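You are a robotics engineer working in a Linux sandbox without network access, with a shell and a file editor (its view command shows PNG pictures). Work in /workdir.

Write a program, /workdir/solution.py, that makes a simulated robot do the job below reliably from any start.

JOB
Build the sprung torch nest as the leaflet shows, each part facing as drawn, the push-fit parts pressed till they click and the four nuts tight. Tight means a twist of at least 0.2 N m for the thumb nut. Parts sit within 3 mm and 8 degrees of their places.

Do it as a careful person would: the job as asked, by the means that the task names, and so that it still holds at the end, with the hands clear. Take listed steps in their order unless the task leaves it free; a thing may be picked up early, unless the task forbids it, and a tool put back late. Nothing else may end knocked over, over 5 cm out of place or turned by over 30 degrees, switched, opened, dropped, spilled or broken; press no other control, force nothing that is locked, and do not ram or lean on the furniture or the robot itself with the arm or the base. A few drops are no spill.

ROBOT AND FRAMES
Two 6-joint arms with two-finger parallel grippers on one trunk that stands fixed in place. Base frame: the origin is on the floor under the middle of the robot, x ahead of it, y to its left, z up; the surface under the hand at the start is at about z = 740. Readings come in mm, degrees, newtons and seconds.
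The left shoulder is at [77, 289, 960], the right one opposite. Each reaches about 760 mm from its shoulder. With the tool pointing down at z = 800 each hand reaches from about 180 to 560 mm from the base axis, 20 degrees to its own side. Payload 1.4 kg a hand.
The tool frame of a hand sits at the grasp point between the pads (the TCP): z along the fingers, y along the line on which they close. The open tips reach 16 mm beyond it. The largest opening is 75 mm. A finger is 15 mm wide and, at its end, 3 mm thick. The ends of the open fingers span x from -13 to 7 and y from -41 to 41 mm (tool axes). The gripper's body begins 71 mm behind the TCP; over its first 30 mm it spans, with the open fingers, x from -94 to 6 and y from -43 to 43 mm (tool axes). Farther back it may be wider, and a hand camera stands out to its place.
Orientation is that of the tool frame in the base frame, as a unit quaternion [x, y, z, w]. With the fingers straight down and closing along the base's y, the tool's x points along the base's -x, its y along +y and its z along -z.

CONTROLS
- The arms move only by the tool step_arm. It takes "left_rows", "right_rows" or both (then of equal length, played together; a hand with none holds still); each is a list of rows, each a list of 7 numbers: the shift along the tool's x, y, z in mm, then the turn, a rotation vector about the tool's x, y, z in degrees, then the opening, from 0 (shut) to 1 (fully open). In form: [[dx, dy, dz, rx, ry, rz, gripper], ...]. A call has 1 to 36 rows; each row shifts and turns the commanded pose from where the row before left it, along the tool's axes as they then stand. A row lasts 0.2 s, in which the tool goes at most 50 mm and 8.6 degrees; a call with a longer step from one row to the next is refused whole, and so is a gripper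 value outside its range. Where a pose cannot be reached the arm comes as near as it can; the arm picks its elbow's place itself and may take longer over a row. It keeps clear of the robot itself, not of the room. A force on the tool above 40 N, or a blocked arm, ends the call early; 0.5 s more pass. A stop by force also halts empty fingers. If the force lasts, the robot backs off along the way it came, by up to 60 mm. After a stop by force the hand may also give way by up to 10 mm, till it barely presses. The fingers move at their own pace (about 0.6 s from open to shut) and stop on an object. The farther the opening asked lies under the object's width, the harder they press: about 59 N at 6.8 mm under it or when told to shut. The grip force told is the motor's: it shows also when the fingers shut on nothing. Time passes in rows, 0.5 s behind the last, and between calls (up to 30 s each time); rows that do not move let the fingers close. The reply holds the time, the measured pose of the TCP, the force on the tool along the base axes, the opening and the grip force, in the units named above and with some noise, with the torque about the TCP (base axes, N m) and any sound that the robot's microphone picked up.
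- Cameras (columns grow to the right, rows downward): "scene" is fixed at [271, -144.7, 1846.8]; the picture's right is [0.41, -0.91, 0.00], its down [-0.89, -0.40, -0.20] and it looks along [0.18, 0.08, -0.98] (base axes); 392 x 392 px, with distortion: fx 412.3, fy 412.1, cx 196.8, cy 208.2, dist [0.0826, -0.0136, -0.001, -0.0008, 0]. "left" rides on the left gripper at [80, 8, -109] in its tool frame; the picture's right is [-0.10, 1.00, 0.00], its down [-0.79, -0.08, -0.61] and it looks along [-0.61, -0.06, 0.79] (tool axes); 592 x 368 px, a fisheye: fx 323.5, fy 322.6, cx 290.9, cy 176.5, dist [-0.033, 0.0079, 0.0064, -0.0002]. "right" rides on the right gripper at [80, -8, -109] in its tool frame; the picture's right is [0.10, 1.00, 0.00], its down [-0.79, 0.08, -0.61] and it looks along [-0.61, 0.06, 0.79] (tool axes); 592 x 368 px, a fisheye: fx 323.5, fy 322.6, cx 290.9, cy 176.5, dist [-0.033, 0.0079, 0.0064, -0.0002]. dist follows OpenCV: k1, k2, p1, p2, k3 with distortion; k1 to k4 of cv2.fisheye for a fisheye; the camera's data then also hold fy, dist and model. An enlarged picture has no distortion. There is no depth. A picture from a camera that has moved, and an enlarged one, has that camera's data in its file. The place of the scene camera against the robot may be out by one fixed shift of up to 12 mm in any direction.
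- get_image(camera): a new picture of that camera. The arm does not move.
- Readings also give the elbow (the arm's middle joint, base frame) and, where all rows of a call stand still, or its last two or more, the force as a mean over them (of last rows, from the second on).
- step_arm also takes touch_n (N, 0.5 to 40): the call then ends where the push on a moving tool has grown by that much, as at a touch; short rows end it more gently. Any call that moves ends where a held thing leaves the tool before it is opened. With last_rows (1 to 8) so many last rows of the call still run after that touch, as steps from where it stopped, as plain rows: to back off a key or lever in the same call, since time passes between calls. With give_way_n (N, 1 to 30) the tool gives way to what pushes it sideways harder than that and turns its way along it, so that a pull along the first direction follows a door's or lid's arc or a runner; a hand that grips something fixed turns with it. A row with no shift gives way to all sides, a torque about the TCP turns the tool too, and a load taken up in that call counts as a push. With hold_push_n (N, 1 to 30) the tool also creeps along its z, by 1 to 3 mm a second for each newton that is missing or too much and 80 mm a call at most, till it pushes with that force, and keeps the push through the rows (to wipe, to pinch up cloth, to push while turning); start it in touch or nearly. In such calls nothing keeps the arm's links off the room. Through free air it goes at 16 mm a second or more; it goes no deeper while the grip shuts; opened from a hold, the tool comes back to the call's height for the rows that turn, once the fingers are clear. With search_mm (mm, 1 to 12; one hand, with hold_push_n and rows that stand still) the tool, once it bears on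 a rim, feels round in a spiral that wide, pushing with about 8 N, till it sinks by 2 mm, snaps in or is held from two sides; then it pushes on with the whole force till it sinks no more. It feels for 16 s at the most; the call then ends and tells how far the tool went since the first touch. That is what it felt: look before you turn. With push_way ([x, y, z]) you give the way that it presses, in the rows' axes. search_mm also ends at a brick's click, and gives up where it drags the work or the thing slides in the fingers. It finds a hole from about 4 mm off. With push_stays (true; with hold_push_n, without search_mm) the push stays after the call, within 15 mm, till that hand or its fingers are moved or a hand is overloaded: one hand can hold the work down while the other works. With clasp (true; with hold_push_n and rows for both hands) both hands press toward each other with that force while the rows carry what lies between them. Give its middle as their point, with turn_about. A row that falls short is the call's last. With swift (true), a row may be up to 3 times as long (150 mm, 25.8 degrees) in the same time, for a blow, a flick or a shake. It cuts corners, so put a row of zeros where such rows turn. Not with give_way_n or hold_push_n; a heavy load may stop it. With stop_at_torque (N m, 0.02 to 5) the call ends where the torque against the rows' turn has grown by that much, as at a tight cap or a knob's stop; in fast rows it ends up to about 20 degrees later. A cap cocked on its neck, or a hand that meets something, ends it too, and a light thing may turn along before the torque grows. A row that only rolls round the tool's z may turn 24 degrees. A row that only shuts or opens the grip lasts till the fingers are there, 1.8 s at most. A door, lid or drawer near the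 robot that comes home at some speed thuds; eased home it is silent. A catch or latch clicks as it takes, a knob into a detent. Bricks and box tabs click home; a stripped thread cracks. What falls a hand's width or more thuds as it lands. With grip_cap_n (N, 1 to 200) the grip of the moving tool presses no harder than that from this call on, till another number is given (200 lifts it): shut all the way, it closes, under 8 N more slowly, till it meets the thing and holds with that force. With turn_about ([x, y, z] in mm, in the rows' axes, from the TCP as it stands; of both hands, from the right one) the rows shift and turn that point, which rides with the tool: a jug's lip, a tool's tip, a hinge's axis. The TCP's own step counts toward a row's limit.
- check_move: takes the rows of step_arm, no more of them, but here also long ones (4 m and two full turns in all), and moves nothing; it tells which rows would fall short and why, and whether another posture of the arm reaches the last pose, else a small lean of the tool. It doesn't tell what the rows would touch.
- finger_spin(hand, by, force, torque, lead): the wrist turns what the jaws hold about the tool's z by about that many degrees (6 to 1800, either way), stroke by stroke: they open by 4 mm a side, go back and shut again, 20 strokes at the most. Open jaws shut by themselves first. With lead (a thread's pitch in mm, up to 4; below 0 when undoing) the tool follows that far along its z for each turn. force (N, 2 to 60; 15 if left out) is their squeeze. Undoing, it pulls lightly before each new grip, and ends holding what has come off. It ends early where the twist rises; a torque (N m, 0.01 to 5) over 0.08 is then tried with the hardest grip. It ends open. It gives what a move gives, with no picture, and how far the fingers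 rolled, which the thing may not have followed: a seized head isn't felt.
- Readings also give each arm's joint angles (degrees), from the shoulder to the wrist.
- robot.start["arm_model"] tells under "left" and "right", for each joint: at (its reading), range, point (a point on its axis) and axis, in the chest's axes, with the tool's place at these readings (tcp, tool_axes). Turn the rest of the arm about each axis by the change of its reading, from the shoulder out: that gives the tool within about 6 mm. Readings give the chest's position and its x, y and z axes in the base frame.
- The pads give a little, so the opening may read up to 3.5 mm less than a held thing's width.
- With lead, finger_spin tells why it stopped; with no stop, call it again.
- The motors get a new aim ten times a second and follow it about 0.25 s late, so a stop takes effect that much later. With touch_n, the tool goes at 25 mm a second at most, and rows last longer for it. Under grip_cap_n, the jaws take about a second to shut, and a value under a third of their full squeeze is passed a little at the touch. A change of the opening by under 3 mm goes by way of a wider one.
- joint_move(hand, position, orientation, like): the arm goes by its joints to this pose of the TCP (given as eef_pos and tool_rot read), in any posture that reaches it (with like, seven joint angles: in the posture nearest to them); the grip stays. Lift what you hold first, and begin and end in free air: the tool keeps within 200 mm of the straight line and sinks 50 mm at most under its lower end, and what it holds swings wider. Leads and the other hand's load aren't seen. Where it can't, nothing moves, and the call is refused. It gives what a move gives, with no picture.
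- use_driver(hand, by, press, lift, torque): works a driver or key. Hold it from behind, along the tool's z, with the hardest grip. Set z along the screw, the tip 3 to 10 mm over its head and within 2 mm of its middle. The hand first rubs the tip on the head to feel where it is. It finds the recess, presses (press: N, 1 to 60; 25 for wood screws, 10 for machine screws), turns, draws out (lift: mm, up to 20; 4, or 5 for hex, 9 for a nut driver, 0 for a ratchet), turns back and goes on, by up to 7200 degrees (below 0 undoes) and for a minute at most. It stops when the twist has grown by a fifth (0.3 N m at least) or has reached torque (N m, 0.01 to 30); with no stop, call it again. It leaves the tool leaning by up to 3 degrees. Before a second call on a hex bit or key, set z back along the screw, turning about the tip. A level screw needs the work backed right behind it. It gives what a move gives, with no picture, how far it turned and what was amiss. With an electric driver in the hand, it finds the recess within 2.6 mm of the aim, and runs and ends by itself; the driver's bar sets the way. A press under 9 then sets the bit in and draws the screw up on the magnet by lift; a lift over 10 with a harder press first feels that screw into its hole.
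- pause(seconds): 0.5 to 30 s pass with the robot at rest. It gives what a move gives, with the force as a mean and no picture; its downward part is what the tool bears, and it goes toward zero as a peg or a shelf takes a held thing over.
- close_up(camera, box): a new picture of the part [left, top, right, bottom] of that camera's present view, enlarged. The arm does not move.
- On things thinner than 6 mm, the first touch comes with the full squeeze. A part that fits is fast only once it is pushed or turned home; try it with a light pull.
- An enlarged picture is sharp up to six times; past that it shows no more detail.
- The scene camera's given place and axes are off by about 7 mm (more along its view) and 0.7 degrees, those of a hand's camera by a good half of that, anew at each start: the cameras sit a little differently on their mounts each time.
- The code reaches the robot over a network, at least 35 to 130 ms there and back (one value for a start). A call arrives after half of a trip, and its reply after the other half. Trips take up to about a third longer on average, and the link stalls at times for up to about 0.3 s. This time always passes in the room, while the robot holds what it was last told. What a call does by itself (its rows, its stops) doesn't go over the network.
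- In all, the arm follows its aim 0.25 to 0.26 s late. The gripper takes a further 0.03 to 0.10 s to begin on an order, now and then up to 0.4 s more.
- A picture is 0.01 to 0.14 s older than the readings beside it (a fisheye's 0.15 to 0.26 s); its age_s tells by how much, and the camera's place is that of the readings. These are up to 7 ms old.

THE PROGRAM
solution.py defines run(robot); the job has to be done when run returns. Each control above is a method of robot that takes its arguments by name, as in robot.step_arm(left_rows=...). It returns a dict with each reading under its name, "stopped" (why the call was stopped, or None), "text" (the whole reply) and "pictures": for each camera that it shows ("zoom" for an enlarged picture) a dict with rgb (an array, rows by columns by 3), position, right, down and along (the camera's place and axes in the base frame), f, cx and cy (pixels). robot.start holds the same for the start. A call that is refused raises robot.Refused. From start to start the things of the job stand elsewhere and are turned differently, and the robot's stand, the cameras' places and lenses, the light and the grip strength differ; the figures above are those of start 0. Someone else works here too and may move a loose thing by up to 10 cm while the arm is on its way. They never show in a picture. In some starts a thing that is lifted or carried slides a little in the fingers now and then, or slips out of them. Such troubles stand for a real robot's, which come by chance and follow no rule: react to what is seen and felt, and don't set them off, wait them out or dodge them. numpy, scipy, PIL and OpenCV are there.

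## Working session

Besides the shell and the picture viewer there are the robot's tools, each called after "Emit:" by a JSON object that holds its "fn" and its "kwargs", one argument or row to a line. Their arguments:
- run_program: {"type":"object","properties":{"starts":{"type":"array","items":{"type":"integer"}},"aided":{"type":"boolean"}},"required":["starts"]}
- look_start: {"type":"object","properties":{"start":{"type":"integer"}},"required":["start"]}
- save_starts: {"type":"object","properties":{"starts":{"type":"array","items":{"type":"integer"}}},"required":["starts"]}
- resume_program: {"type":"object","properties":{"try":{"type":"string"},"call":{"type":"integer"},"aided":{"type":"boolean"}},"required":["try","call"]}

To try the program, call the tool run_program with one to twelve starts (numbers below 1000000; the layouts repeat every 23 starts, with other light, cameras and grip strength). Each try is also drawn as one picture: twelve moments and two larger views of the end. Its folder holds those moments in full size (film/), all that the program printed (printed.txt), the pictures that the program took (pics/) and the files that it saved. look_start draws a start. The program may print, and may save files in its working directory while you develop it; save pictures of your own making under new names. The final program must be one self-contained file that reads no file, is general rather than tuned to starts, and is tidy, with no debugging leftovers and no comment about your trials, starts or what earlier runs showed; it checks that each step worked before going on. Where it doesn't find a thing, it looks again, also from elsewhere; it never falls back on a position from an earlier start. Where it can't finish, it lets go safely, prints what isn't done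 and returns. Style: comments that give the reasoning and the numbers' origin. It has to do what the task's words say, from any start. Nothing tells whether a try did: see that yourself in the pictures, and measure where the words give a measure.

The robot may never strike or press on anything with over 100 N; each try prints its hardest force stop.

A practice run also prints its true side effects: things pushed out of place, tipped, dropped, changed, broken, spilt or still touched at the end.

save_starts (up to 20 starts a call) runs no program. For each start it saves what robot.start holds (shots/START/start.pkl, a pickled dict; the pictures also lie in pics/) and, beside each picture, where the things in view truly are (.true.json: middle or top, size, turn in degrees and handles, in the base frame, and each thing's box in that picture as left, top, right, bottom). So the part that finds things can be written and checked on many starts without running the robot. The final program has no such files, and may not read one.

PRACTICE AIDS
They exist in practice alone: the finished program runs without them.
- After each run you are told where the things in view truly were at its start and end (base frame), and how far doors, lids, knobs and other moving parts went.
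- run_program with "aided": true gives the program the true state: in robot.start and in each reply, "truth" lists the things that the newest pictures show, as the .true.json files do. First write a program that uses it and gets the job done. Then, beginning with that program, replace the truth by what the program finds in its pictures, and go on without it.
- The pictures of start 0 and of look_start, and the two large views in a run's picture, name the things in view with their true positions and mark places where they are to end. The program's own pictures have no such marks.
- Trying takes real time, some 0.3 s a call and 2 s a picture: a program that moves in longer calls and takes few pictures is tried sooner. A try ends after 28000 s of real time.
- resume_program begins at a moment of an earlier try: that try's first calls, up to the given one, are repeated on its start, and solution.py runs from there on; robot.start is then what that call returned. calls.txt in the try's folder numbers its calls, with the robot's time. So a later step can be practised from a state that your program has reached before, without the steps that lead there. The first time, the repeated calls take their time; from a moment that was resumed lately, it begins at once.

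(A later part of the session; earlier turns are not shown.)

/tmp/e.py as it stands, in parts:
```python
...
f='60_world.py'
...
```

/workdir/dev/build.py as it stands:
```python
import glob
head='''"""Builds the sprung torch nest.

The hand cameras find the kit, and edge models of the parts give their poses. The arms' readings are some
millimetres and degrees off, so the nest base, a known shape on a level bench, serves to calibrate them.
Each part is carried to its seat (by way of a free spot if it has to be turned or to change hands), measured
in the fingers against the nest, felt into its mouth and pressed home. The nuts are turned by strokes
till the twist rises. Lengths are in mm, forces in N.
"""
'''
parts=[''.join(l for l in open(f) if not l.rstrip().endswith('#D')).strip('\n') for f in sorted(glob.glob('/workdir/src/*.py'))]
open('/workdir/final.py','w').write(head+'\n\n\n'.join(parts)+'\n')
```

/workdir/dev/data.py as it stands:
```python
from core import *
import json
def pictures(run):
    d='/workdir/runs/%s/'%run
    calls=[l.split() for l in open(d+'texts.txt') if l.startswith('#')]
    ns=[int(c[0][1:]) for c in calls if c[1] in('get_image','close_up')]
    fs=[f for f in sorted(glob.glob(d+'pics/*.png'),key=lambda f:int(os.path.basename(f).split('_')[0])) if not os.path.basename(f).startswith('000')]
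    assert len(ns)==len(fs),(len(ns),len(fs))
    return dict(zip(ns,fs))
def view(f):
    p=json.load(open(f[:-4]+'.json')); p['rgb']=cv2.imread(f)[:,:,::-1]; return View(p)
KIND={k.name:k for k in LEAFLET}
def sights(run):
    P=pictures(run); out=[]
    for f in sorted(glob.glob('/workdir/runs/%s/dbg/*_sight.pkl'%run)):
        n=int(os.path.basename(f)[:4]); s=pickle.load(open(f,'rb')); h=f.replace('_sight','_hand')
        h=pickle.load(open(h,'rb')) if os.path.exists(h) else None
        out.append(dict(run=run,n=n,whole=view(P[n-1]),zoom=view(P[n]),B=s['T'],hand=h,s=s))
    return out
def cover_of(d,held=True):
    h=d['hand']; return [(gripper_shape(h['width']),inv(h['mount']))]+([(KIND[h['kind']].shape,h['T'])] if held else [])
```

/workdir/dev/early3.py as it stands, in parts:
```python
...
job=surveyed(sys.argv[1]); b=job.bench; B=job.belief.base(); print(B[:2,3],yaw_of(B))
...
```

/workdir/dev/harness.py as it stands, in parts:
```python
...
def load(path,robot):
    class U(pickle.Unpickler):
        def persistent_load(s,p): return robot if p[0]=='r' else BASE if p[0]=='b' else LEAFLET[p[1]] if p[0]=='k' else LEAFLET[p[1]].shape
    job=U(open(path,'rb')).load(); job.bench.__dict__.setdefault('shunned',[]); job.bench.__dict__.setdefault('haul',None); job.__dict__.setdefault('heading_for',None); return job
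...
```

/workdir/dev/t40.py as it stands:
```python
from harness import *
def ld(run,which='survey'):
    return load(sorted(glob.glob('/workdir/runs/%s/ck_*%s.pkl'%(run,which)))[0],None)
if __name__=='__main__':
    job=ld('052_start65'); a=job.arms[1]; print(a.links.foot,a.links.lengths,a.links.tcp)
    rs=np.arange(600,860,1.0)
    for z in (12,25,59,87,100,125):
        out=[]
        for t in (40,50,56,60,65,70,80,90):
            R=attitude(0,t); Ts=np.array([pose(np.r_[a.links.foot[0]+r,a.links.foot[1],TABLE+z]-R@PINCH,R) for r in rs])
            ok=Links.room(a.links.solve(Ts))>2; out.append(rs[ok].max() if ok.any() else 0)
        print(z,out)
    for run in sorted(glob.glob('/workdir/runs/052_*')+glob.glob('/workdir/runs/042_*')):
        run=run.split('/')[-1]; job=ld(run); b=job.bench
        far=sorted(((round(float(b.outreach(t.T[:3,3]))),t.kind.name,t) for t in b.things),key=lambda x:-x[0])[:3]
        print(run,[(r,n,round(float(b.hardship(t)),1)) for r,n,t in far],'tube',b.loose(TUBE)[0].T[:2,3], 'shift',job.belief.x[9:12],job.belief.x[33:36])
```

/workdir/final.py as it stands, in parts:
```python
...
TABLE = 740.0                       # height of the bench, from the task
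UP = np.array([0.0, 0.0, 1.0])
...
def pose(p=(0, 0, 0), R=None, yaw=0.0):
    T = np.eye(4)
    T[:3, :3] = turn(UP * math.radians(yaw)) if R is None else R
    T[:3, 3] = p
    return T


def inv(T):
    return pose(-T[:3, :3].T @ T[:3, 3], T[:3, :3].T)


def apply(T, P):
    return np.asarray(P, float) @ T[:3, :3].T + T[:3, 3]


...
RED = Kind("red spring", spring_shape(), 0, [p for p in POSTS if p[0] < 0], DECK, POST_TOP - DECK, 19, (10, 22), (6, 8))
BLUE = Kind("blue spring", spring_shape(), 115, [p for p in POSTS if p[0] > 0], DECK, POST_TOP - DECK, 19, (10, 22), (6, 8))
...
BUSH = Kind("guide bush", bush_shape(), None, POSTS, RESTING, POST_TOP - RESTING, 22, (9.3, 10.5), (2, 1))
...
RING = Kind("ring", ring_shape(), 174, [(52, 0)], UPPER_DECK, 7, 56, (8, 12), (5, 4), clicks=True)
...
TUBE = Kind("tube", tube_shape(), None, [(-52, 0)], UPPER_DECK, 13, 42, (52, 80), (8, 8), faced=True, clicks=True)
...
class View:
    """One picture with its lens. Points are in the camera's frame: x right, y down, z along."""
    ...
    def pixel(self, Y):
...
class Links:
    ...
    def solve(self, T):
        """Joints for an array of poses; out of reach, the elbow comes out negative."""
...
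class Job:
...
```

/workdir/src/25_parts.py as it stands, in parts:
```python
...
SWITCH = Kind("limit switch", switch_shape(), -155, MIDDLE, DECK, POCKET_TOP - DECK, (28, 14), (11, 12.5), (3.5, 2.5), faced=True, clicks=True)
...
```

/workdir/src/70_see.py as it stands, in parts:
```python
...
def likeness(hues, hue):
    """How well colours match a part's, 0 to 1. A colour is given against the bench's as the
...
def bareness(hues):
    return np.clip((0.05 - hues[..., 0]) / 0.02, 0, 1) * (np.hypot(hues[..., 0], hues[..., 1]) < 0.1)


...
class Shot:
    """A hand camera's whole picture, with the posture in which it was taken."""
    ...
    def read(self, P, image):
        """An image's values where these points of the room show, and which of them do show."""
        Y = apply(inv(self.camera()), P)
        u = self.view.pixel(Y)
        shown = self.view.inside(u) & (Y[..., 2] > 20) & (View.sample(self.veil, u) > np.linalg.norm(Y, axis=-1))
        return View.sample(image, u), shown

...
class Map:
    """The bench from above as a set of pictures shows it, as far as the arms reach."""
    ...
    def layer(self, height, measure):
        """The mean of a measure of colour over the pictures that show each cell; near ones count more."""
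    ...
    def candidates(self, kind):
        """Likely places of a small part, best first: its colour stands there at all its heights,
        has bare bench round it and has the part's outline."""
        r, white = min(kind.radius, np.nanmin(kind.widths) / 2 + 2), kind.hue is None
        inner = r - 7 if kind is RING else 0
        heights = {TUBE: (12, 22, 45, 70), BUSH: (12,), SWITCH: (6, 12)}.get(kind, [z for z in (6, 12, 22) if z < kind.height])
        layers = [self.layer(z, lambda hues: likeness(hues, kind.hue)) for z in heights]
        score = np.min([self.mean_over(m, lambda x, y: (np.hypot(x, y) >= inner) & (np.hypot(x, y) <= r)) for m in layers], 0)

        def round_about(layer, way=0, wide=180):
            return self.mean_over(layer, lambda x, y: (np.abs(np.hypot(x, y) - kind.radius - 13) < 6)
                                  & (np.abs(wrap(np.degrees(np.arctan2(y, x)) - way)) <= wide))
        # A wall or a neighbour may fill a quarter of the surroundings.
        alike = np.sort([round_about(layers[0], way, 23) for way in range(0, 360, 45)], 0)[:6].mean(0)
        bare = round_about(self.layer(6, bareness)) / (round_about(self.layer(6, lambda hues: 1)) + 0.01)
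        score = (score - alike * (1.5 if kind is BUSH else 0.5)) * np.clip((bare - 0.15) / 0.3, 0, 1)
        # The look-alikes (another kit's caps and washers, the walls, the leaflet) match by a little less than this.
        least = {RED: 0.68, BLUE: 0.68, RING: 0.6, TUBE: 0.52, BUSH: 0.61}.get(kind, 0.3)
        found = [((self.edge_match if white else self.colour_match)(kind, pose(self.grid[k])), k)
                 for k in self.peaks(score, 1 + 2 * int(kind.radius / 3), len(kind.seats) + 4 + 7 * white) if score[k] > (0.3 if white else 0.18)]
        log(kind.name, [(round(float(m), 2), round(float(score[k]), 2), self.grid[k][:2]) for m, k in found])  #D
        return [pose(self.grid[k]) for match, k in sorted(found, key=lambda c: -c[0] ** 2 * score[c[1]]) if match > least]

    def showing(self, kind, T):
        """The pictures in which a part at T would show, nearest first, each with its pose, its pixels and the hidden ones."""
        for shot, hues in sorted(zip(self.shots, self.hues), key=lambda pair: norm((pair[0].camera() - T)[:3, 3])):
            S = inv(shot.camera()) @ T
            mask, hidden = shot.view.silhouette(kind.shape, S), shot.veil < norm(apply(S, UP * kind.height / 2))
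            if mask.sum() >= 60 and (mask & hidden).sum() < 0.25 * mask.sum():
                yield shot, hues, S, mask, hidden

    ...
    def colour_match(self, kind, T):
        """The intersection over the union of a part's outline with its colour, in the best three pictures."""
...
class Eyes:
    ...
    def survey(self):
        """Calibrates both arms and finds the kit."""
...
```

```bash
cd /workdir/dev; cat > t92.py <<'E'
from t40 import *
from data import *
class R: pass
r=R(); r.start=pickle.load(open('/workdir/shots/72/start.pkl','rb')); job=Job(r)
fs=sorted([f for f in glob.glob('/workdir/runs/058_start72/pics/*.png') if '000_' not in f and 'zoom' not in f],key=lambda f:int(os.path.basename(f).split('_')[0]))
def shot(f):
    p=json.load(open(f[:-4]+'.json')); p['rgb']=cv2.imread(f)[:,:,::-1]; a=job.arms['right' in os.path.basename(f)]
    a.q=a.links.solve(View(p).given@inv(a.seat)); return Shot(a,p)
it=iter(fs); ALL=[]
def tour(views):
    s=[shot(next(it)) for _ in range(2*len(views))]; ALL.extend(s); return s
job.eyes.tour=tour
if __name__=='__main__':
    job.eyes.survey()
    for shots in (ALL[:10],ALL):
        chart=Map(shots); T=pose((285,-31,TABLE)); k=(int((285-200)/4),int((-31+540)/4))
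        w=np.s_[k[0]-7:k[0]+8,k[1]-7:k[1]+8]
        for z in (6,12): print((chart.layer(z,lambda h:likeness(h,SWITCH.hue))[w]*9.9).astype(int))
        print((chart.layer(6,bareness)[k[0]-12:k[0]+13:2,k[1]-12:k[1]+13:2]*9.9).astype(int))
        print('match',chart.colour_match(SWITCH,T))
    ims=[]
    for s,hues,S,mask,hid in chart.showing(SWITCH,T):
        u=s.view.pixel(apply(S,UP*10)).astype(int); 
        c=lambda im:cv2.resize(cv2.getRectSubPix(im,(70,70),tuple(map(float,u))),None,fx=3,fy=3)
        ims.append(np.vstack([c(s.view.rgb[:,:,::-1].astype(np.uint8).copy()),c(np.dstack([likeness(hues,SWITCH.hue)*255]*3).astype(np.uint8)),c(np.dstack([bareness(hues)*255]*3).astype(np.uint8))]))
    cv2.imwrite('/workdir/v/a.png',np.hstack(ims))
E
python3 t92.py 2>&1 | grep -v "  base" | cut -c1-260; grep -n "^SWITCH" ../src/25_parts.py
```

```text
[0 0s r3 c4] first fits [0.8197312021727926, 0.7904439812529676]
[0 0s r4 c5] front [1.4, np.float32(2.231083)]
[0 0s r7 c7] tube [(0.74, 0.73, array([ 676., -200.])), (0.3, 0.53, array([ 816., -484.])), (0.24, 0.53, array([ 336., -480.])), (0.22, 0.46, array([ 764., -484.])), (0.22, 0.46, array([ 496., -488.])), (0.22, 0.45, array([ 592., -488.])), (0.37, 0.43, array([
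[0 0s r7 c7] ring [(0.86, 0.81, array([ 328., -196.]))]
[0 0s r7 c8] sensor [(0.83, 0.89, array([ 428., -132.]))]
[0 0s r7 c8] limit switch [(0.29, 0.38, array([284., -24.]))]
[0 0s r7 c8] stop buffer [(0.82, 0.75, array([624.,   0.])), (0.79, 0.71, array([492., 216.]))]
[0 0s r7 c8] red spring [(0.94, 0.89, array([360.,  36.])), (0.92, 0.87, array([444., 136.])), (0.53, 0.6, array([460., 396.]))]
[0 0s r7 c8] blue spring [(0.9, 0.74, array([460., -24.])), (0.87, 0.69, array([520.,  72.])), (0.47, 0.55, array([488., 340.]))]
[0 0s r7 c8] thumb nut [(0.72, 0.62, array([ 440., -196.])), (0.6, 0.6, array([ 372., -328.])), (0.64, 0.58, array([ 532., -408.])), (0.58, 0.57, array([ 720., -380.]))]
[0 0s r8 c9] guide bush [(0.83, 0.77, array([ 392., -412.])), (0.85, 0.77, array([384., -92.])), (0.86, 0.67, array([668., -76.])), (0.81, 0.63, array([ 332., -464.])), (0.41, 0.61, array([ 744., -112.])), (0.53, 0.57, array([736., 124.])), (0.48, 0.57, array(
[0 0s r8 c9] stock [('plate', array([657.48, 140.88])), ('tube', array([ 676., -200.])), ('ring', array([ 328., -196.])), ('sensor', array([ 428., -132.])), ('stop buffer', array([624.,   0.])), ('stop buffer', array([492., 216.])), ('red spring', array([360.,
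[0 0s r10 c10] limit switch [(0.29, 0.38, array([284., -24.]))]
[0 0s r10 c10] stock [('plate', array([657.48, 140.88])), ('tube', array([ 676., -200.])), ('ring', array([ 328., -196.])), ('sensor', array([ 428., -132.])), ('stop buffer', array([624.,   0.])), ('stop buffer', array([492., 216.])), ('red spring', array([360
[[0 0 0 0 0 0 0 0 0 0 0 0 0 0 0]
 [0 0 0 0 0 0 0 0 0 0 0 0 0 0 0]
 [0 0 0 0 0 0 0 0 0 0 0 0 0 0 0]
 [0 0 0 0 0 0 0 0 0 0 0 0 0 0 0]
 [0 0 0 0 0 0 0 0 0 0 0 0 0 0 0]
 [0 0 0 0 0 2 1 0 0 0 0 0 0 0 0]
 [0 0 0 0 3 6 5 3 4 3 2 0 0 0 0]
 [0 0 3 4 7 8 8 6 6 6 6 2 1 0 0]
 [0 1 1 4 5 5 3 4 4 5 5 2 0 0 0]
 [0 0 0 0 2 2 1 2 4 7 2 0 0 0 0]
 [0 0 0 0 0 0 1 1 1 0 0 0 0 0 0]
 [0 0 0 0 0 0 0 0 0 0 0 0 0 0 0]
 [0 0 0 0 0 0 0 0 0 0 0 0 0 0 0]
 [0 0 0 0 0 0 0 0 0 0 0 0 0 0 0]
 [0 0 0 0 0 0 0 0 0 0 0 0 0 0 0]]
[[0 0 0 0 0 0 0 0 0 0 0 0 0 0 0]
 [0 0 0 0 0 0 0 0 0 0 0 0 0 0 0]
 [0 0 0 0 0 0 0 0 0 0 0 0 0 0 0]
 [0 0 0 0 0 0 0 0 0 0 0 0 0 0 0]
 [0 0 0 0 0 0 0 0 0 0 0 0 0 0 0]
 [0 0 0 0 0 0 0 0 0 0 0 0 0 0 0]
 [0 0 0 4 5 4 3 5 5 4 2 2 1 0 0]
 [0 0 0 5 6 4 4 4 5 5 5 5 2 0 0]
 [0 0 3 4 4 2 1 1 1 4 4 4 2 0 0]
 [0 0 1 2 3 3 2 3 3 6 5 3 0 0 0]
 [0 0 0 0 0 0 0 0 0 0 0 0 0 0 0]
 [0 0 0 0 0 0 0 0 0 0 0 0 0 0 0]
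 [0 0 0 0 0 0 0 0 0 0 0 0 0 0 0]
 [0 0 0 0 0 0 0 0 0 0 0 0 0 0 0]
 [0 0 0 0 0 0 0 0 0 0 0 0 0 0 0]]
[[9 9 9 9 9 9 9 9 9 9 9 9 9]
 [9 9 9 9 9 9 9 9 9 9 9 9 9]
 [9 9 9 9 9 9 9 9 9 9 9 9 9]
 [9 9 9 9 9 9 9 9 9 9 9 9 9]
 [9 9 9 9 9 9 9 9 9 9 9 9 9]
 [9 9 7 9 7 7 6 9 9 9 9 9 9]
 [9 9 7 6 1 0 2 0 2 8 7 9 9]
 [9 9 9 9 4 2 2 0 2 7 8 9 9]
 [9 9 9 9 9 9 9 9 9 9 9 9 9]
 [9 9 9 9 9 9 9 9 9 9 9 9 9]
 [9 9 9 9 9 9 9 9 9 9 9 9 9]
 [9 9 9 9 9 9 9 9 9 9 9 9 9]
 [9 9 9 9 9 9 9 9 9 9 9 9 9]]
match 0.288535481904541
[[0 0 0 0 0 0 0 0 0 0 0 0 0 0 0]
 [0 0 0 0 0 0 0 0 0 0 0 0 0 0 0]
 [0 0 0 0 0 0 0 0 0 0 0 0 0 0 0]
 [0 0 0 0 0 0 0 0 0 0 0 0 0 0 0]
 [0 0 0 0 0 0 0 0 0 0 0 0 0 0 0]
 [0 0 0 0 0 1 1 1 0 0 0 0 0 0 0]
 [0 0 1 1 5 6 6 5 5 5 4 0 0 0 0]
 [0 0 2 3 7 8 7 6 7 7 6 3 1 0 0]
 [0 0 0 3 4 4 3 4 5 5 4 2 0 0 0]
 [0 0 0 0 2 2 1 2 3 4 2 0 0 0 0]
 [0 0 0 0 0 0 0 0 0 0 0 0 0 0 0]
 [0 0 0 0 0 0 0 0 0 0 0 0 0 0 0]
 [0 0 0 0 0 0 0 0 0 0 0 0 0 0 0]
 [0 0 0 0 0 0 0 0 0 0 0 0 0 0 0]
 [0 0 0 0 0 0 0 0 0 0 0 0 0 0 0]]
[[0 0 0 0 0 0 0 0 0 0 0 0 0 0 0]
 [0 0 0 0 0 0 0 0 0 0 0 0 0 0 0]
 [0 0 0 0 0 0 0 0 0 0 0 0 0 0 0]
 [0 0 0 0 0 0 0 0 0 0 0 0 0 0 0]
 [0 0 0 0 0 0 0 0 0 0 0 0 0 0 0]
 [0 0 0 0 0 0 0 0 0 0 0 0 0 0 0]
 [0 0 0 4 6 5 5 5 6 6 5 2 1 0 0]
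 [0 0 1 4 5 4 3 3 4 5 6 4 1 0 0]
 [0 0 3 3 3 1 1 1 1 4 4 3 2 0 0]
 [0 0 2 2 4 3 2 2 3 5 3 2 1 0 0]
 [0 0 0 0 0 0 0 0 0 0 0 0 0 0 0]
 [0 0 0 0 0 0 0 0 0 0 0 0 0 0 0]
 [0 0 0 0 0 0 0 0 0 0 0 0 0 0 0]
 [0 0 0 0 0 0 0 0 0 0 0 0 0 0 0]
 [0 0 0 0 0 0 0 0 0 0 0 0 0 0 0]]
[[9 9 9 9 9 9 9 9 9 9 9 9 9]
 [9 9 9 9 9 9 9 9 9 9 9 9 9]
 [9 9 9 9 9 9 9 9 9 9 9 9 9]
 [9 9 9 9 9 9 9 9 9 9 9 9 9]
 [9 9 9 9 9 9 9 9 9 9 9 9 9]
 [9 9 8 8 8 7 7 9 9 9 9 9 9]
 [9 9 8 6 0 0 2 0 2 8 7 9 9]
 [9 9 9 8 4 4 3 1 2 8 8 9 9]
 [9 9 9 9 9 9 9 9 9 9 9 9 9]
 [9 9 9 9 9 9 9 9 9 9 9 9 9]
 [9 9 9 9 9 9 9 9 9 9 9 9 9]
 [9 9 9 9 9 9 9 9 9 9 9 9 9]
 [9 9 9 9 9 9 9 9 9 9 9 9 9]]
match 0.2969928499875509
122:SWITCH = Kind("limit switch", switch_shape(), -155, MIDDLE, DECK, POCKET_TOP - DECK, (28, 14), (11, 12.5), (3.5, 2.5), faced=True, clicks=True)
```

View /workdir/v/a.png

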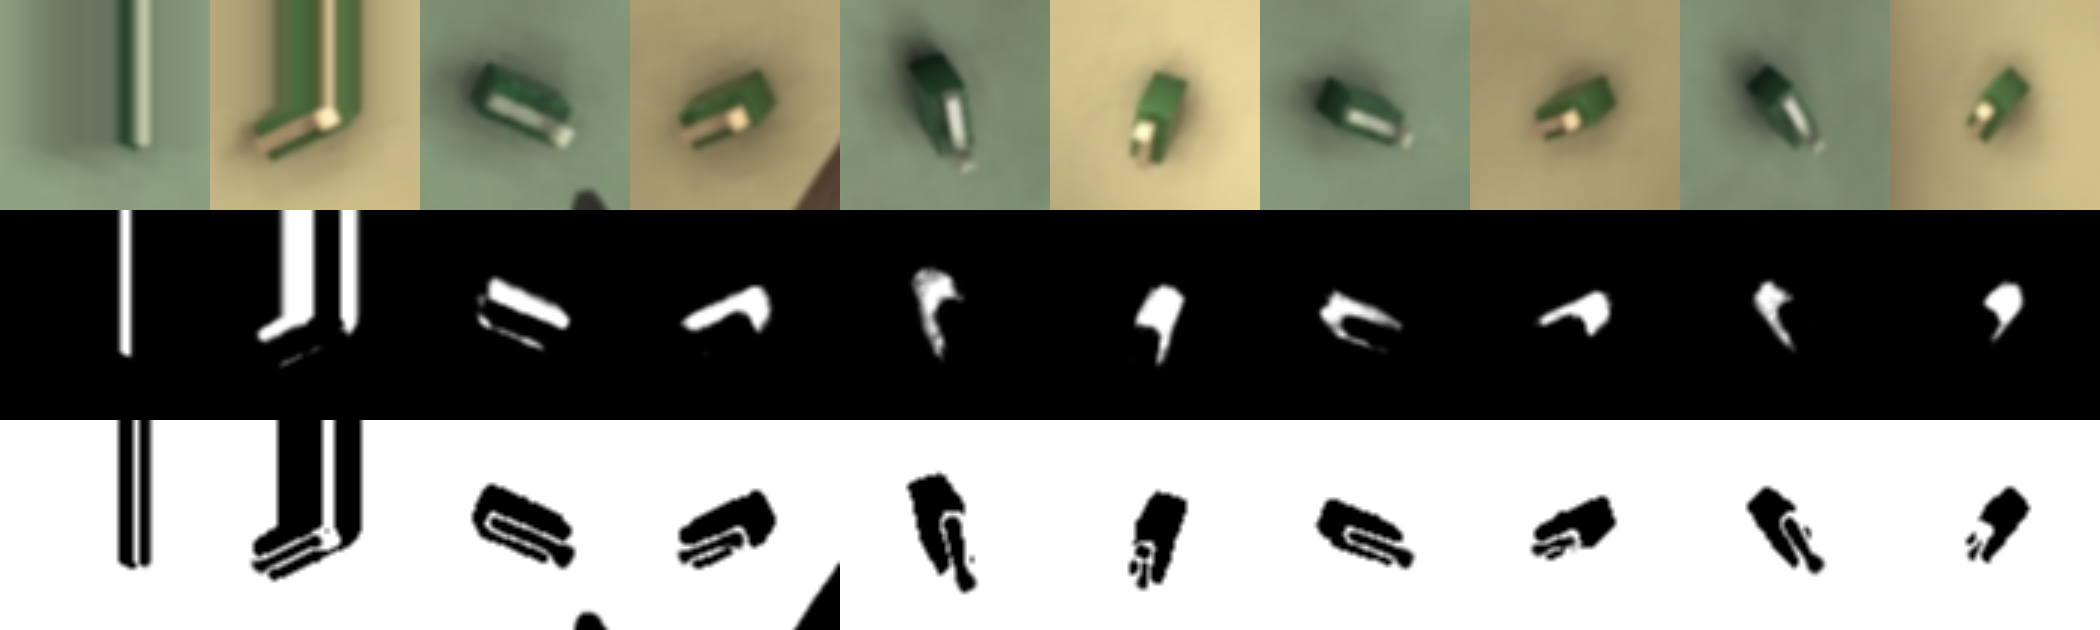

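```bash
cd /workdir/runs/058_start75; python3 - <<'E'
import glob,os,json
calls=[l.split() for l in open('calls.txt')]
pc=[c for c in calls if c[3] in('get_image','close_up')]
fs=sorted([f for f in glob.glob('pics/*.png') if not os.path.basename(f).startswith('000_')],key=lambda f:int(os.path.basename(f).split('_')[0]))
print(len(pc),len(fs))
for c,f in zip(pc,fs):
    t=float(c[1])
    if 1400<t<1800 or 40<t<400 and 'zoom' in f:
        p=json.load(open(f[:-4]+'.json')); print(c[0],t,os.path.basename(f),[round(x) for x in p['position']],end=' | ')
E
```

```text
558 558
24 53.1 031_zoom.png [533, -27, 814] | 26 61.6 034_zoom.png [579, -123, 814] | 29 73.3 038_zoom.png [560, 66, 793] | 33 79.3 043_zoom.png [566, 55, 768] | 60 135.1 078_zoom.png [483, -142, 880] | 62 140.0 080_zoom.png [582, -110, 806] | 64 143.7 083_zoom.png [557, -68, 800] | 68 149.6 087_zoom.png [563, -57, 782] | 71 153.0 091_zoom.png [569, -56, 780] | 74 155.9 094_zoom.png [575, -55, 780] | 77 158.9 097_zoom.png [577, -58, 780] | 85 184.2 107_zoom.png [592, -102, 801] | 87 187.7 110_zoom.png [584, -109, 805] | 88 189.2 111_zoom.png [584, -109, 806] | 92 196.8 115_zoom.png [577, -76, 788] | 95 199.6 119_zoom.png [575, -76, 787] | 98 203.5 122_zoom.png [567, -78, 780] | 125 257.3 153_zoom.png [487, -124, 878] | 127 262.4 155_zoom.png [591, -109, 802] | 131 268.1 159_zoom.png [596, -106, 774] | 161 340.3 194_zoom.png [431, 150, 845] | 163 349.2 196_zoom.png [335, 180, 810] | 167 354.4 200_zoom.png [346, 185, 792] | 170 361.8 204_zoom.png [319, 225, 804] | 176 376.0 210_zoom.png [349, 23, 856] | 180 381.3 215_zoom.png [353, 36, 835] | 184 385.7 219_zoom.png [352, 38, 835] | 189 393.4 224_zoom.png [437, -82, 868] | 792 1411.8 850_right.png [536, -117, 877] | 793 1412.0 851_zoom.png [536, -117, 877] | 816 1462.5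 875_right.png [536, -119, 875] | 817 1462.7 876_zoom.png [536, -119, 875] | 840 1514.8 900_right.png [537, -118, 878] | 841 1515.0 901_zoom.png [537, -118, 878] | 871 1572.2 932_right.png [538, -118, 872] | 872 1572.3 933_zoom.png [538, -118, 872] | 910 1623.3 971_right.png [439, -93, 883] | 911 1623.5 972_zoom.png [439, -93, 883] | 913 1632.9 974_zoom.png [453, -138, 843] | 915 1638.1 976_zoom.png [458, -138, 825] | 919 1643.6 980_zoom.png [458, -146, 800] | 922 1651.8 983_zoom.png [372, -282, 817] | 927 1660.5 989_zoom.png [386, -277, 865] | 928 1663.5 990_zoom.png [386, -277, 865] | 932 1670.9 994_zoom.png [372, -282, 803] | 935 1674.4 997_zoom.png [374, -280, 819] | 940 1682.7 1002_zoom.png [383, -279, 864] | 941 1686.2 1003_zoom.png [383, -279, 864] | 945 1693.5 1007_zoom.png [371, -280, 804] | 948 1697.0 1010_zoom.png [374, -279, 818] | 953 1705.2 1015_zoom.png [384, -277, 866] | 955 1712.5 1017_zoom.png [364, -279, 828] | 959 1718.1 1021_zoom.png [369, -278, 806] | 962 1721.6 1024_zoom.png [371, -280, 820] | 967 1730.1 1029_zoom.png [381, -279, 864] | 968 1730.7 1030_zoom.png [381, -279, 864] | 969 1733.8 1031_zoom.png [381, -279, 864] | 973 1741.0 1036_zoom.png [366, -281, 805] | 976 1744.7 1039_zoom.png [373, -280, 822] | 981 1753.2 1044_zoom.png [382, -279, 868] | 982 1753.9 1045_zoom.png [382, -279, 868] | 986 1759.6 1049_zoom.png [391, -278, 836] | 990 1765.7 1053_right.png [424, -194, 930] | 991 1765.8 1054_zoom.png [424, -194, 930] | 995 1777.5 1058_right.png [426, -193, 905] | 996 1777.7 1059_zoom.png [426, -193, 905] | 1003 1790.9 1066_right.png [542, -271, 928] | 1004 1791.1 1067_zoom.png [542, -271, 928] | 1009 1798.5 1072_right.png [546, -270, 920] | 1010 1798.7 1073_zoom.png [546, -270, 920] | 
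```

```bash
cd /workdir/runs; cat 04[2-9]_*/out.txt 05*_*/out.txt 2>/dev/null | grep "] limit switch \[" | python3 -c "
import sys,re
one=[];more=[]
for l in sys.stdin:
    c=[(float(a),float(b)) for a,b in re.findall(r'\(([\d.]+), ([\d.]+), array',l)]
    c.sort(key=lambda x:-x[0]**2*x[1]); one+=c[:1]; more+=c[1:]
print(len(one),sorted(one)[:14]); print(sorted(more))"; cd 058_start75; python3 - <<'E'
import glob,os,json,cv2,numpy as np
calls=[l.split() for l in open('calls.txt')]
pc=[c for c in calls if c[3] in('get_image','close_up')]
fs=sorted([f for f in glob.glob('pics/*.png') if not os.path.basename(f).startswith('000_')],key=lambda f:int(os.path.basename(f).split('_')[0]))
ims=[]
for c,f in zip(pc,fs):
    t=float(c[1])
    if 1760<t<2130:
        p=json.load(open(f[:-4]+'.json')); print(c[0],t,os.path.basename(f),[round(x) for x in p['position']],end=' | ')
        if 'zoom' in f and len(ims)<18:
            im=cv2.resize(cv2.imread(f)[::-1,::-1],(300,300)); cv2.putText(im,c[0],(5,20),0,.7,(0,0,255),2); ims.append(im)
while len(ims)%6: ims.append(ims[0]*0)
cv2.imwrite('/workdir/v/a.png',np.vstack([np.hstack(ims[i:i+6]) for i in range(0,len(ims),6)]))
print(); print([(c[0],c[1],c[3][:2]) for c in calls if 1000<int(c[0])<1130])
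E
```

```text
96 [(0.33, 0.41), (0.34, 0.57), (0.34, 0.59), (0.36, 0.62), (0.39, 0.57), (0.39, 0.6), (0.39, 0.7), (0.4, 0.37), (0.4, 0.62), (0.4, 0.65), (0.41, 0.23), (0.41, 0.6), (0.41, 0.63), (0.41, 0.66)]
[]
990 1765.7 1053_right.png [424, -194, 930] | 991 1765.8 1054_zoom.png [424, -194, 930] | 995 1777.5 1058_right.png [426, -193, 905] | 996 1777.7 1059_zoom.png [426, -193, 905] | 1003 1790.9 1066_right.png [542, -271, 928] | 1004 1791.1 1067_zoom.png [542, -271, 928] | 1009 1798.5 1072_right.png [546, -270, 920] | 1010 1798.7 1073_zoom.png [546, -270, 920] | 1013 1806.4 1076_right.png [370, -234, 970] | 1014 1806.5 1077_zoom.png [370, -234, 970] | 1017 1812.7 1080_right.png [317, -138, 1005] | 1018 1812.8 1081_zoom.png [317, -138, 1005] | 1022 1822.8 1085_left.png [375, -11, 933] | 1023 1823.0 1086_zoom.png [375, -11, 933] | 1027 1833.5 1091_right.png [395, -226, 926] | 1029 1836.7 1093_right.png [315, -141, 930] | 1032 1844.2 1096_left.png [340, 20, 884] | 1034 1848.2 1098_left.png [221, 245, 1056] | 1036 1851.5 1100_left.png [381, 244, 1047] | 1038 1854.7 1102_left.png [355, 259, 992] | 1040 1858.5 1104_left.png [388, 96, 1037] | 1042 1861.7 1106_left.png [248, 78, 1045] | 1045 1867.1 1109_right.png [220, -244, 1052] | 1047 1870.5 1111_right.png [379, -247, 1048] | 1049 1873.7 1113_right.png [359, -256, 994] | 1051 1877.2 1115_right.png [387, -93, 1034] | 1053 1880.2 1117_right.png [243, -76, 1046] | 1056 1890.5 1120_left.png [220, 133, 1048] | 1058 1894.1 1122_left.png [336, 67, 1028] | 1060 1896.9 1124_left.png [411, 108, 1007] | 1062 1900.5 1126_left.png [421, 271, 1017] | 1064 1903.1 1128_left.png [359, 315, 1041] | 1066 1906.1 1130_left.png [314, 327, 1037] | 1069 1912.9 1133_right.png [219, -127, 1045] | 1071 1916.5 1135_right.png [330, -63, 1024] | 1073 1919.3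 1137_right.png [408, -108, 1005] | 1075 1923.0 1139_right.png [424, -274, 1012] | 1077 1925.6 1141_right.png [359, -316, 1041] | 1079 1928.6 1143_right.png [315, -323, 1039] | 1081 1935.6 1146_zoom.png [492, -199, 839] | 1085 1941.1 1150_zoom.png [503, -203, 807] | 1089 1947.8 1154_right.png [402, -201, 897] | 1090 1948.0 1155_zoom.png [402, -201, 897] | 1094 1960.0 1159_right.png [404, -199, 885] | 1095 1960.1 1160_zoom.png [404, -199, 885] | 1099 1972.2 1164_right.png [402, -199, 886] | 1100 1972.3 1165_zoom.png [402, -199, 886] | 1104 1984.4 1169_right.png [403, -199, 887] | 1105 1984.6 1170_zoom.png [403, -199, 887] | 1109 1996.7 1174_right.png [404, -198, 887] | 1110 1996.9 1175_zoom.png [404, -198, 887] | 1114 2009.0 1179_right.png [404, -198, 888] | 1115 2009.1 1180_zoom.png [404, -198, 888] | 1119 2021.1 1184_right.png [404, -198, 890] | 1120 2021.3 1185_zoom.png [404, -198, 890] | 1124 2028.8 1189_right.png [398, -199, 892] | 1125 2028.9 1190_zoom.png [398, -199, 892] | 1129 2040.2 1195_right.png [403, -197, 885] | 1130 2040.3 1196_zoom.png [403, -197, 885] | 1134 2052.5 1200_right.png [402, -198, 887] | 1135 2052.6 1201_zoom.png [402, -198, 887] | 1139 2064.6 1205_right.png [403, -198, 888] | 1140 2064.8 1206_zoom.png [403, -198, 888] | 1145 2079.8 1211_zoom.png [400, -281, 823] | 1151 2093.2 1217_zoom.png [402, -281, 849] | 1155 2098.5 1221_zoom.png [408, -280, 829] | 1159 2104.4 1225_right.png [431, -234, 916] | 1160 2104.5 1226_zoom.png [431, -234, 916] | 1164 2116.0 1230_right.png [430, -234, 910] | 1165 2116.1 1231_zoom.png [430, -234, 910] | 1169 2128.1 1235_right.png [431, -235, 910] | 1170 2128.3 1236_zoom.png [431, -235, 910] | 
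[('1001', '1789.7', 'st'), ('1002', '1790.8', 'pa'), ('1003', '1790.9', 'ge'), ('1004', '1791.1', 'cl'), ('1005', '1795.0', 'st'), ('1006', '1796.2', 'st'), ('1007', '1797.3', 'st'), ('1008', '1798.4', 'pa'), ('1009', '1798.5', 'ge'), ('1010', '1798.7', 'cl'), ('1011', '1805.1', 'st'), ('1012', '1806.2', 'pa'), ('1013', '1806.4', 'ge'), ('1014', '1806.5', 'cl'), ('1015', '1811.4', 'st'), ('1016', '1812.5', 'pa'), ('1017', '1812.7', 'ge'), ('1018', '1812.8', 'cl'), ('1019', '1817.3', 'st'), ('1020', '1821.6', 'st'), ('1021', '1822.7', 'pa'), ('1022', '1822.8', 'ge'), ('1023', '1823.0', 'cl'), ('1024', '1825.5', 'st'), ('1025', '1829.7', 'st'), ('1026', '1833.4', 'st'), ('1027', '1833.5', 'ge'), ('1028', '1836.6', 'st'), ('1029', '1836.7', 'ge'), ('1030', '1839.8', 'st'), ('1031', '1844.0', 'st'), ('1032', '1844.2', 'ge'), ('1033', '1848.0', 'st'), ('1034', '1848.2', 'ge'), ('1035', '1851.4', 'st'), ('1036', '1851.5', 'ge'), ('1037', '1854.6', 'st'), ('1038', '1854.7', 'ge'), ('1039', '1858.4', 'st'), ('1040', '1858.5', 'ge'), ('1041', '1861.5', 'st'), ('1042', '1861.7', 'ge'), ('1043', '1864.9', 'st'), ('1044', '1867.0', 'st'), ('1045', '1867.1', 'ge'), ('1046', '1870.3', 'st'), ('1047', '1870.5', 'ge'), ('1048', '1873.5', 'st'), ('1049', '1873.7', 'ge'), ('1050', '1877.1', 'st'), ('1051', '1877.2', 'ge'), ('1052', '1880.1', 'st'), ('1053', '1880.2', 'ge'), ('1054', '1887.6', 'st'), ('1055', '1890.4', 'st'), ('1056', '1890.5', 'ge'), ('1057', '1894.0', 'st'), ('1058', '1894.1', 'ge'), ('1059', '1896.8', 'st'), ('1060', '1896.9', 'ge'), ('1061', '1900.4', 'st'), ('1062', '1900.5', 'ge'), ('1063', '1903.0', 'st'), ('1064', '1903.1', 'ge'), ('1065', '1906.0', 'st'), ('1066', '1906.1', 'ge'), ('1067', '1909.9', 'st'), ('1068', '1912.8', 'st'), ('1069', '1912.9', 'ge'), ('1070',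 '1916.4', 'st'), ('1071', '1916.5', 'ge'), ('1072', '1919.2', 'st'), ('1073', '1919.3', 'ge'), ('1074', '1922.9', 'st'), ('1075', '1923.0', 'ge'), ('1076', '1925.5', 'st'), ('1077', '1925.6', 'ge'), ('1078', '1928.5', 'st'), ('1079', '1928.6', 'ge'), ('1080', '1935.5', 'st'), ('1081', '1935.6', 'cl'), ('1082', '1937.6', 'st'), ('1083', '1939.8', 'st'), ('1084', '1940.9', 'pa'), ('1085', '1941.1', 'cl'), ('1086', '1942.3', 'st'), ('1087', '1946.6', 'st'), ('1088', '1947.7', 'pa'), ('1089', '1947.8', 'ge'), ('1090', '1948.0', 'cl'), ('1091', '1957.3', 'st'), ('1092', '1958.7', 'st'), ('1093', '1959.9', 'pa'), ('1094', '1960.0', 'ge'), ('1095', '1960.1', 'cl'), ('1096', '1969.3', 'st'), ('1097', '1971.0', 'st'), ('1098', '1972.1', 'pa'), ('1099', '1972.2', 'ge'), ('1100', '1972.3', 'cl'), ('1101', '1981.6', 'st'), ('1102', '1983.2', 'st'), ('1103', '1984.3', 'pa'), ('1104', '1984.4', 'ge'), ('1105', '1984.6', 'cl'), ('1106', '1993.8', 'st'), ('1107', '1995.5', 'st'), ('1108', '1996.6', 'pa'), ('1109', '1996.7', 'ge'), ('1110', '1996.9', 'cl'), ('1111', '2006.1', 'st'), ('1112', '2007.7', 'st'), ('1113', '2008.8', 'pa'), ('1114', '2009.0', 'ge'), ('1115', '2009.1', 'cl'), ('1116', '2018.3', 'st'), ('1117', '2019.9', 'st'), ('1118', '2021.0', 'pa'), ('1119', '2021.1', 'ge'), ('1120', '2021.3', 'cl'), ('1121', '2024.5', 'st'), ('1122', '2027.5', 'st'), ('1123', '2028.7', 'pa'), ('1124', '2028.8', 'ge'), ('1125', '2028.9', 'cl'), ('1126', '2038.1', 'st'), ('1127', '2039.0', 'st'), ('1128', '2040.1', 'pa'), ('1129', '2040.2', 'ge')]
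```

View /workdir/v/a.png

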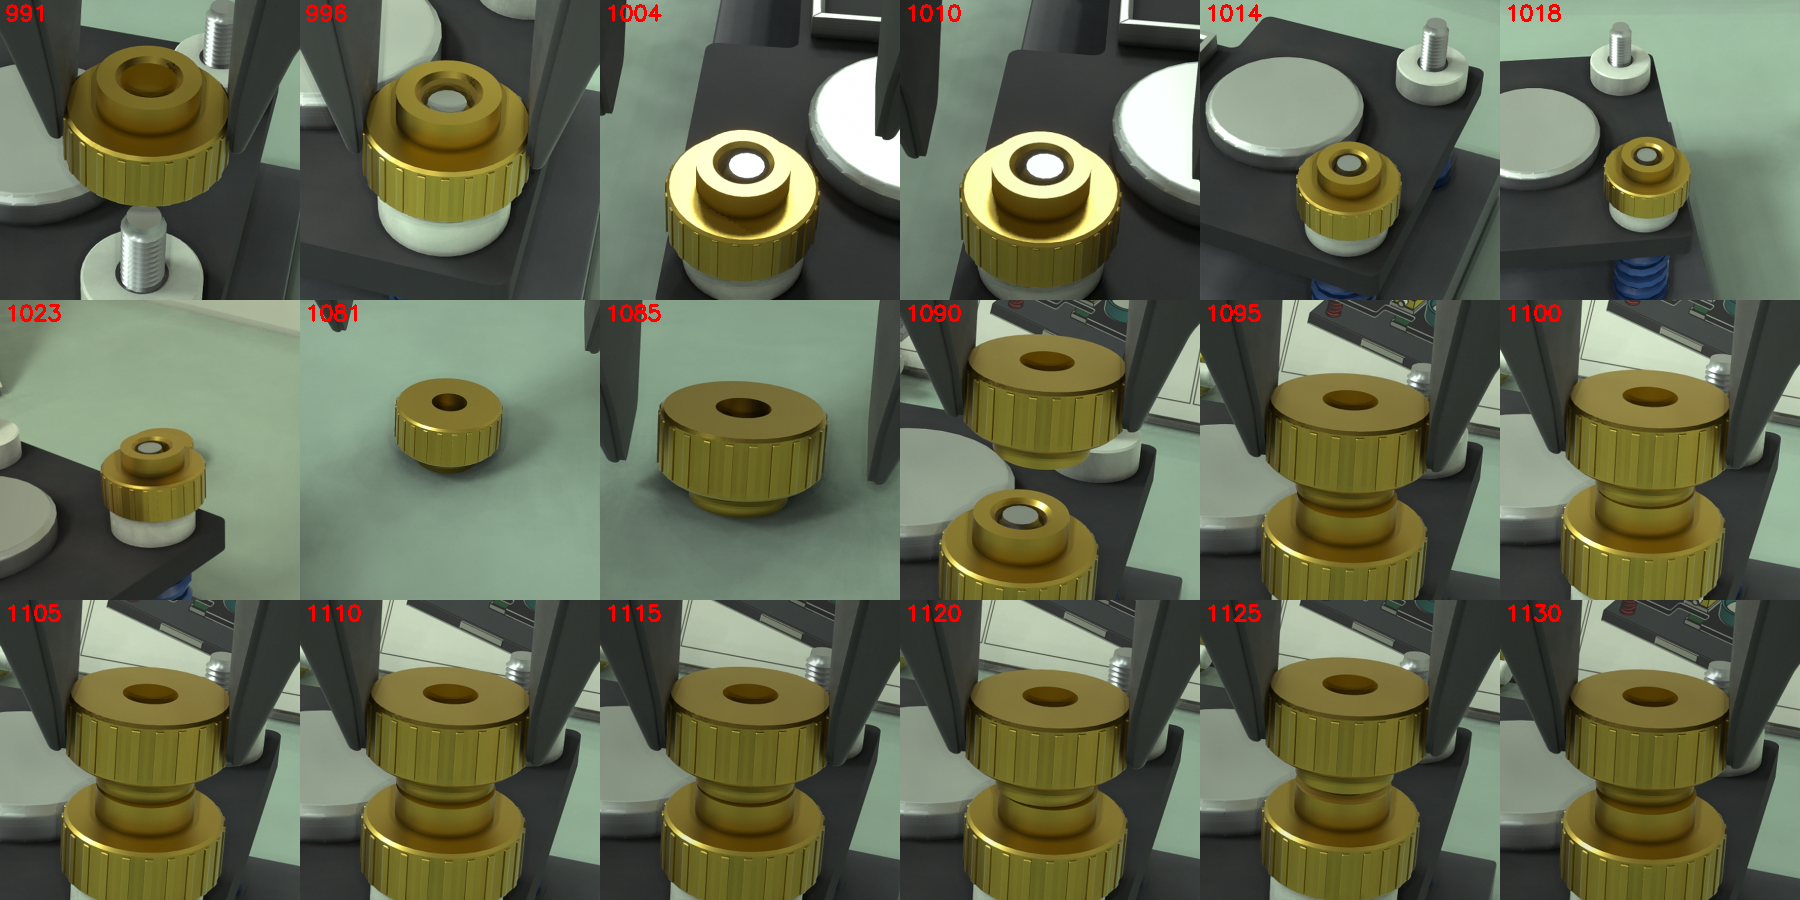

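```bash
cd /workdir/dev; python3 - <<'E'
f='/workdir/src/70_see.py'; s=open(f).read()
a='''        least = {RED: 0.68, BLUE: 0.68, RING: 0.6, TUBE: 0.52, BUSH: 0.61}.get(kind, 0.3)
'''
b='''        # The switch has none, and matches poorly: it may face any way, and its lever covers half of its green.
        least = {RED: 0.68, BLUE: 0.68, RING: 0.6, TUBE: 0.52, BUSH: 0.61, SWITCH: 0.2}.get(kind, 0.3)
'''
assert s.count(a)==1; open(f,'w').write(s.replace(a,b))
E
python3 build.py; diff ../final_v11.py ../final.py
cd ../runs; python3 - <<'E'
import cv2,glob,os,numpy as np
rows=[]
for s in (71,73,74,76,77,78,79,80,81,82):
    d='058_start%d/'%s; film=cv2.imread(d+'film.png')
    fs=sorted(glob.glob(d+'pics/*.png'),key=lambda f:int(os.path.basename(f).split('_')[0]))
    whole=[f for f in fs if 'zoom' not in f]
    end=cv2.imread(sorted(glob.glob(d+'film/*.png'))[-1]); h,w=end.shape[:2]; end=cv2.resize(end[:,(w-h)//2:(w+h)//2],(368,368))
    im=np.hstack([end,cv2.imread(whole[-1])[::-1,::-1],cv2.resize(cv2.imread(fs[-1])[::-1,::-1],(240,368))]); cv2.putText(im,str(s),(5,25),0,.9,(0,0,255),2); rows.append(im)
cv2.imwrite('/workdir/v/a.png',np.hstack([np.vstack(rows[:5]),np.vstack(rows[5:])]))
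E
```

```text
1524c1524,1525
<         least = {RED: 0.68, BLUE: 0.68, RING: 0.6, TUBE: 0.52, BUSH: 0.61}.get(kind, 0.3)
---
>         # The switch has none, and matches poorly: it may face any way, and its lever covers half of its green.
>         least = {RED: 0.68, BLUE: 0.68, RING: 0.6, TUBE: 0.52, BUSH: 0.61, SWITCH: 0.2}.get(kind, 0.3)
```

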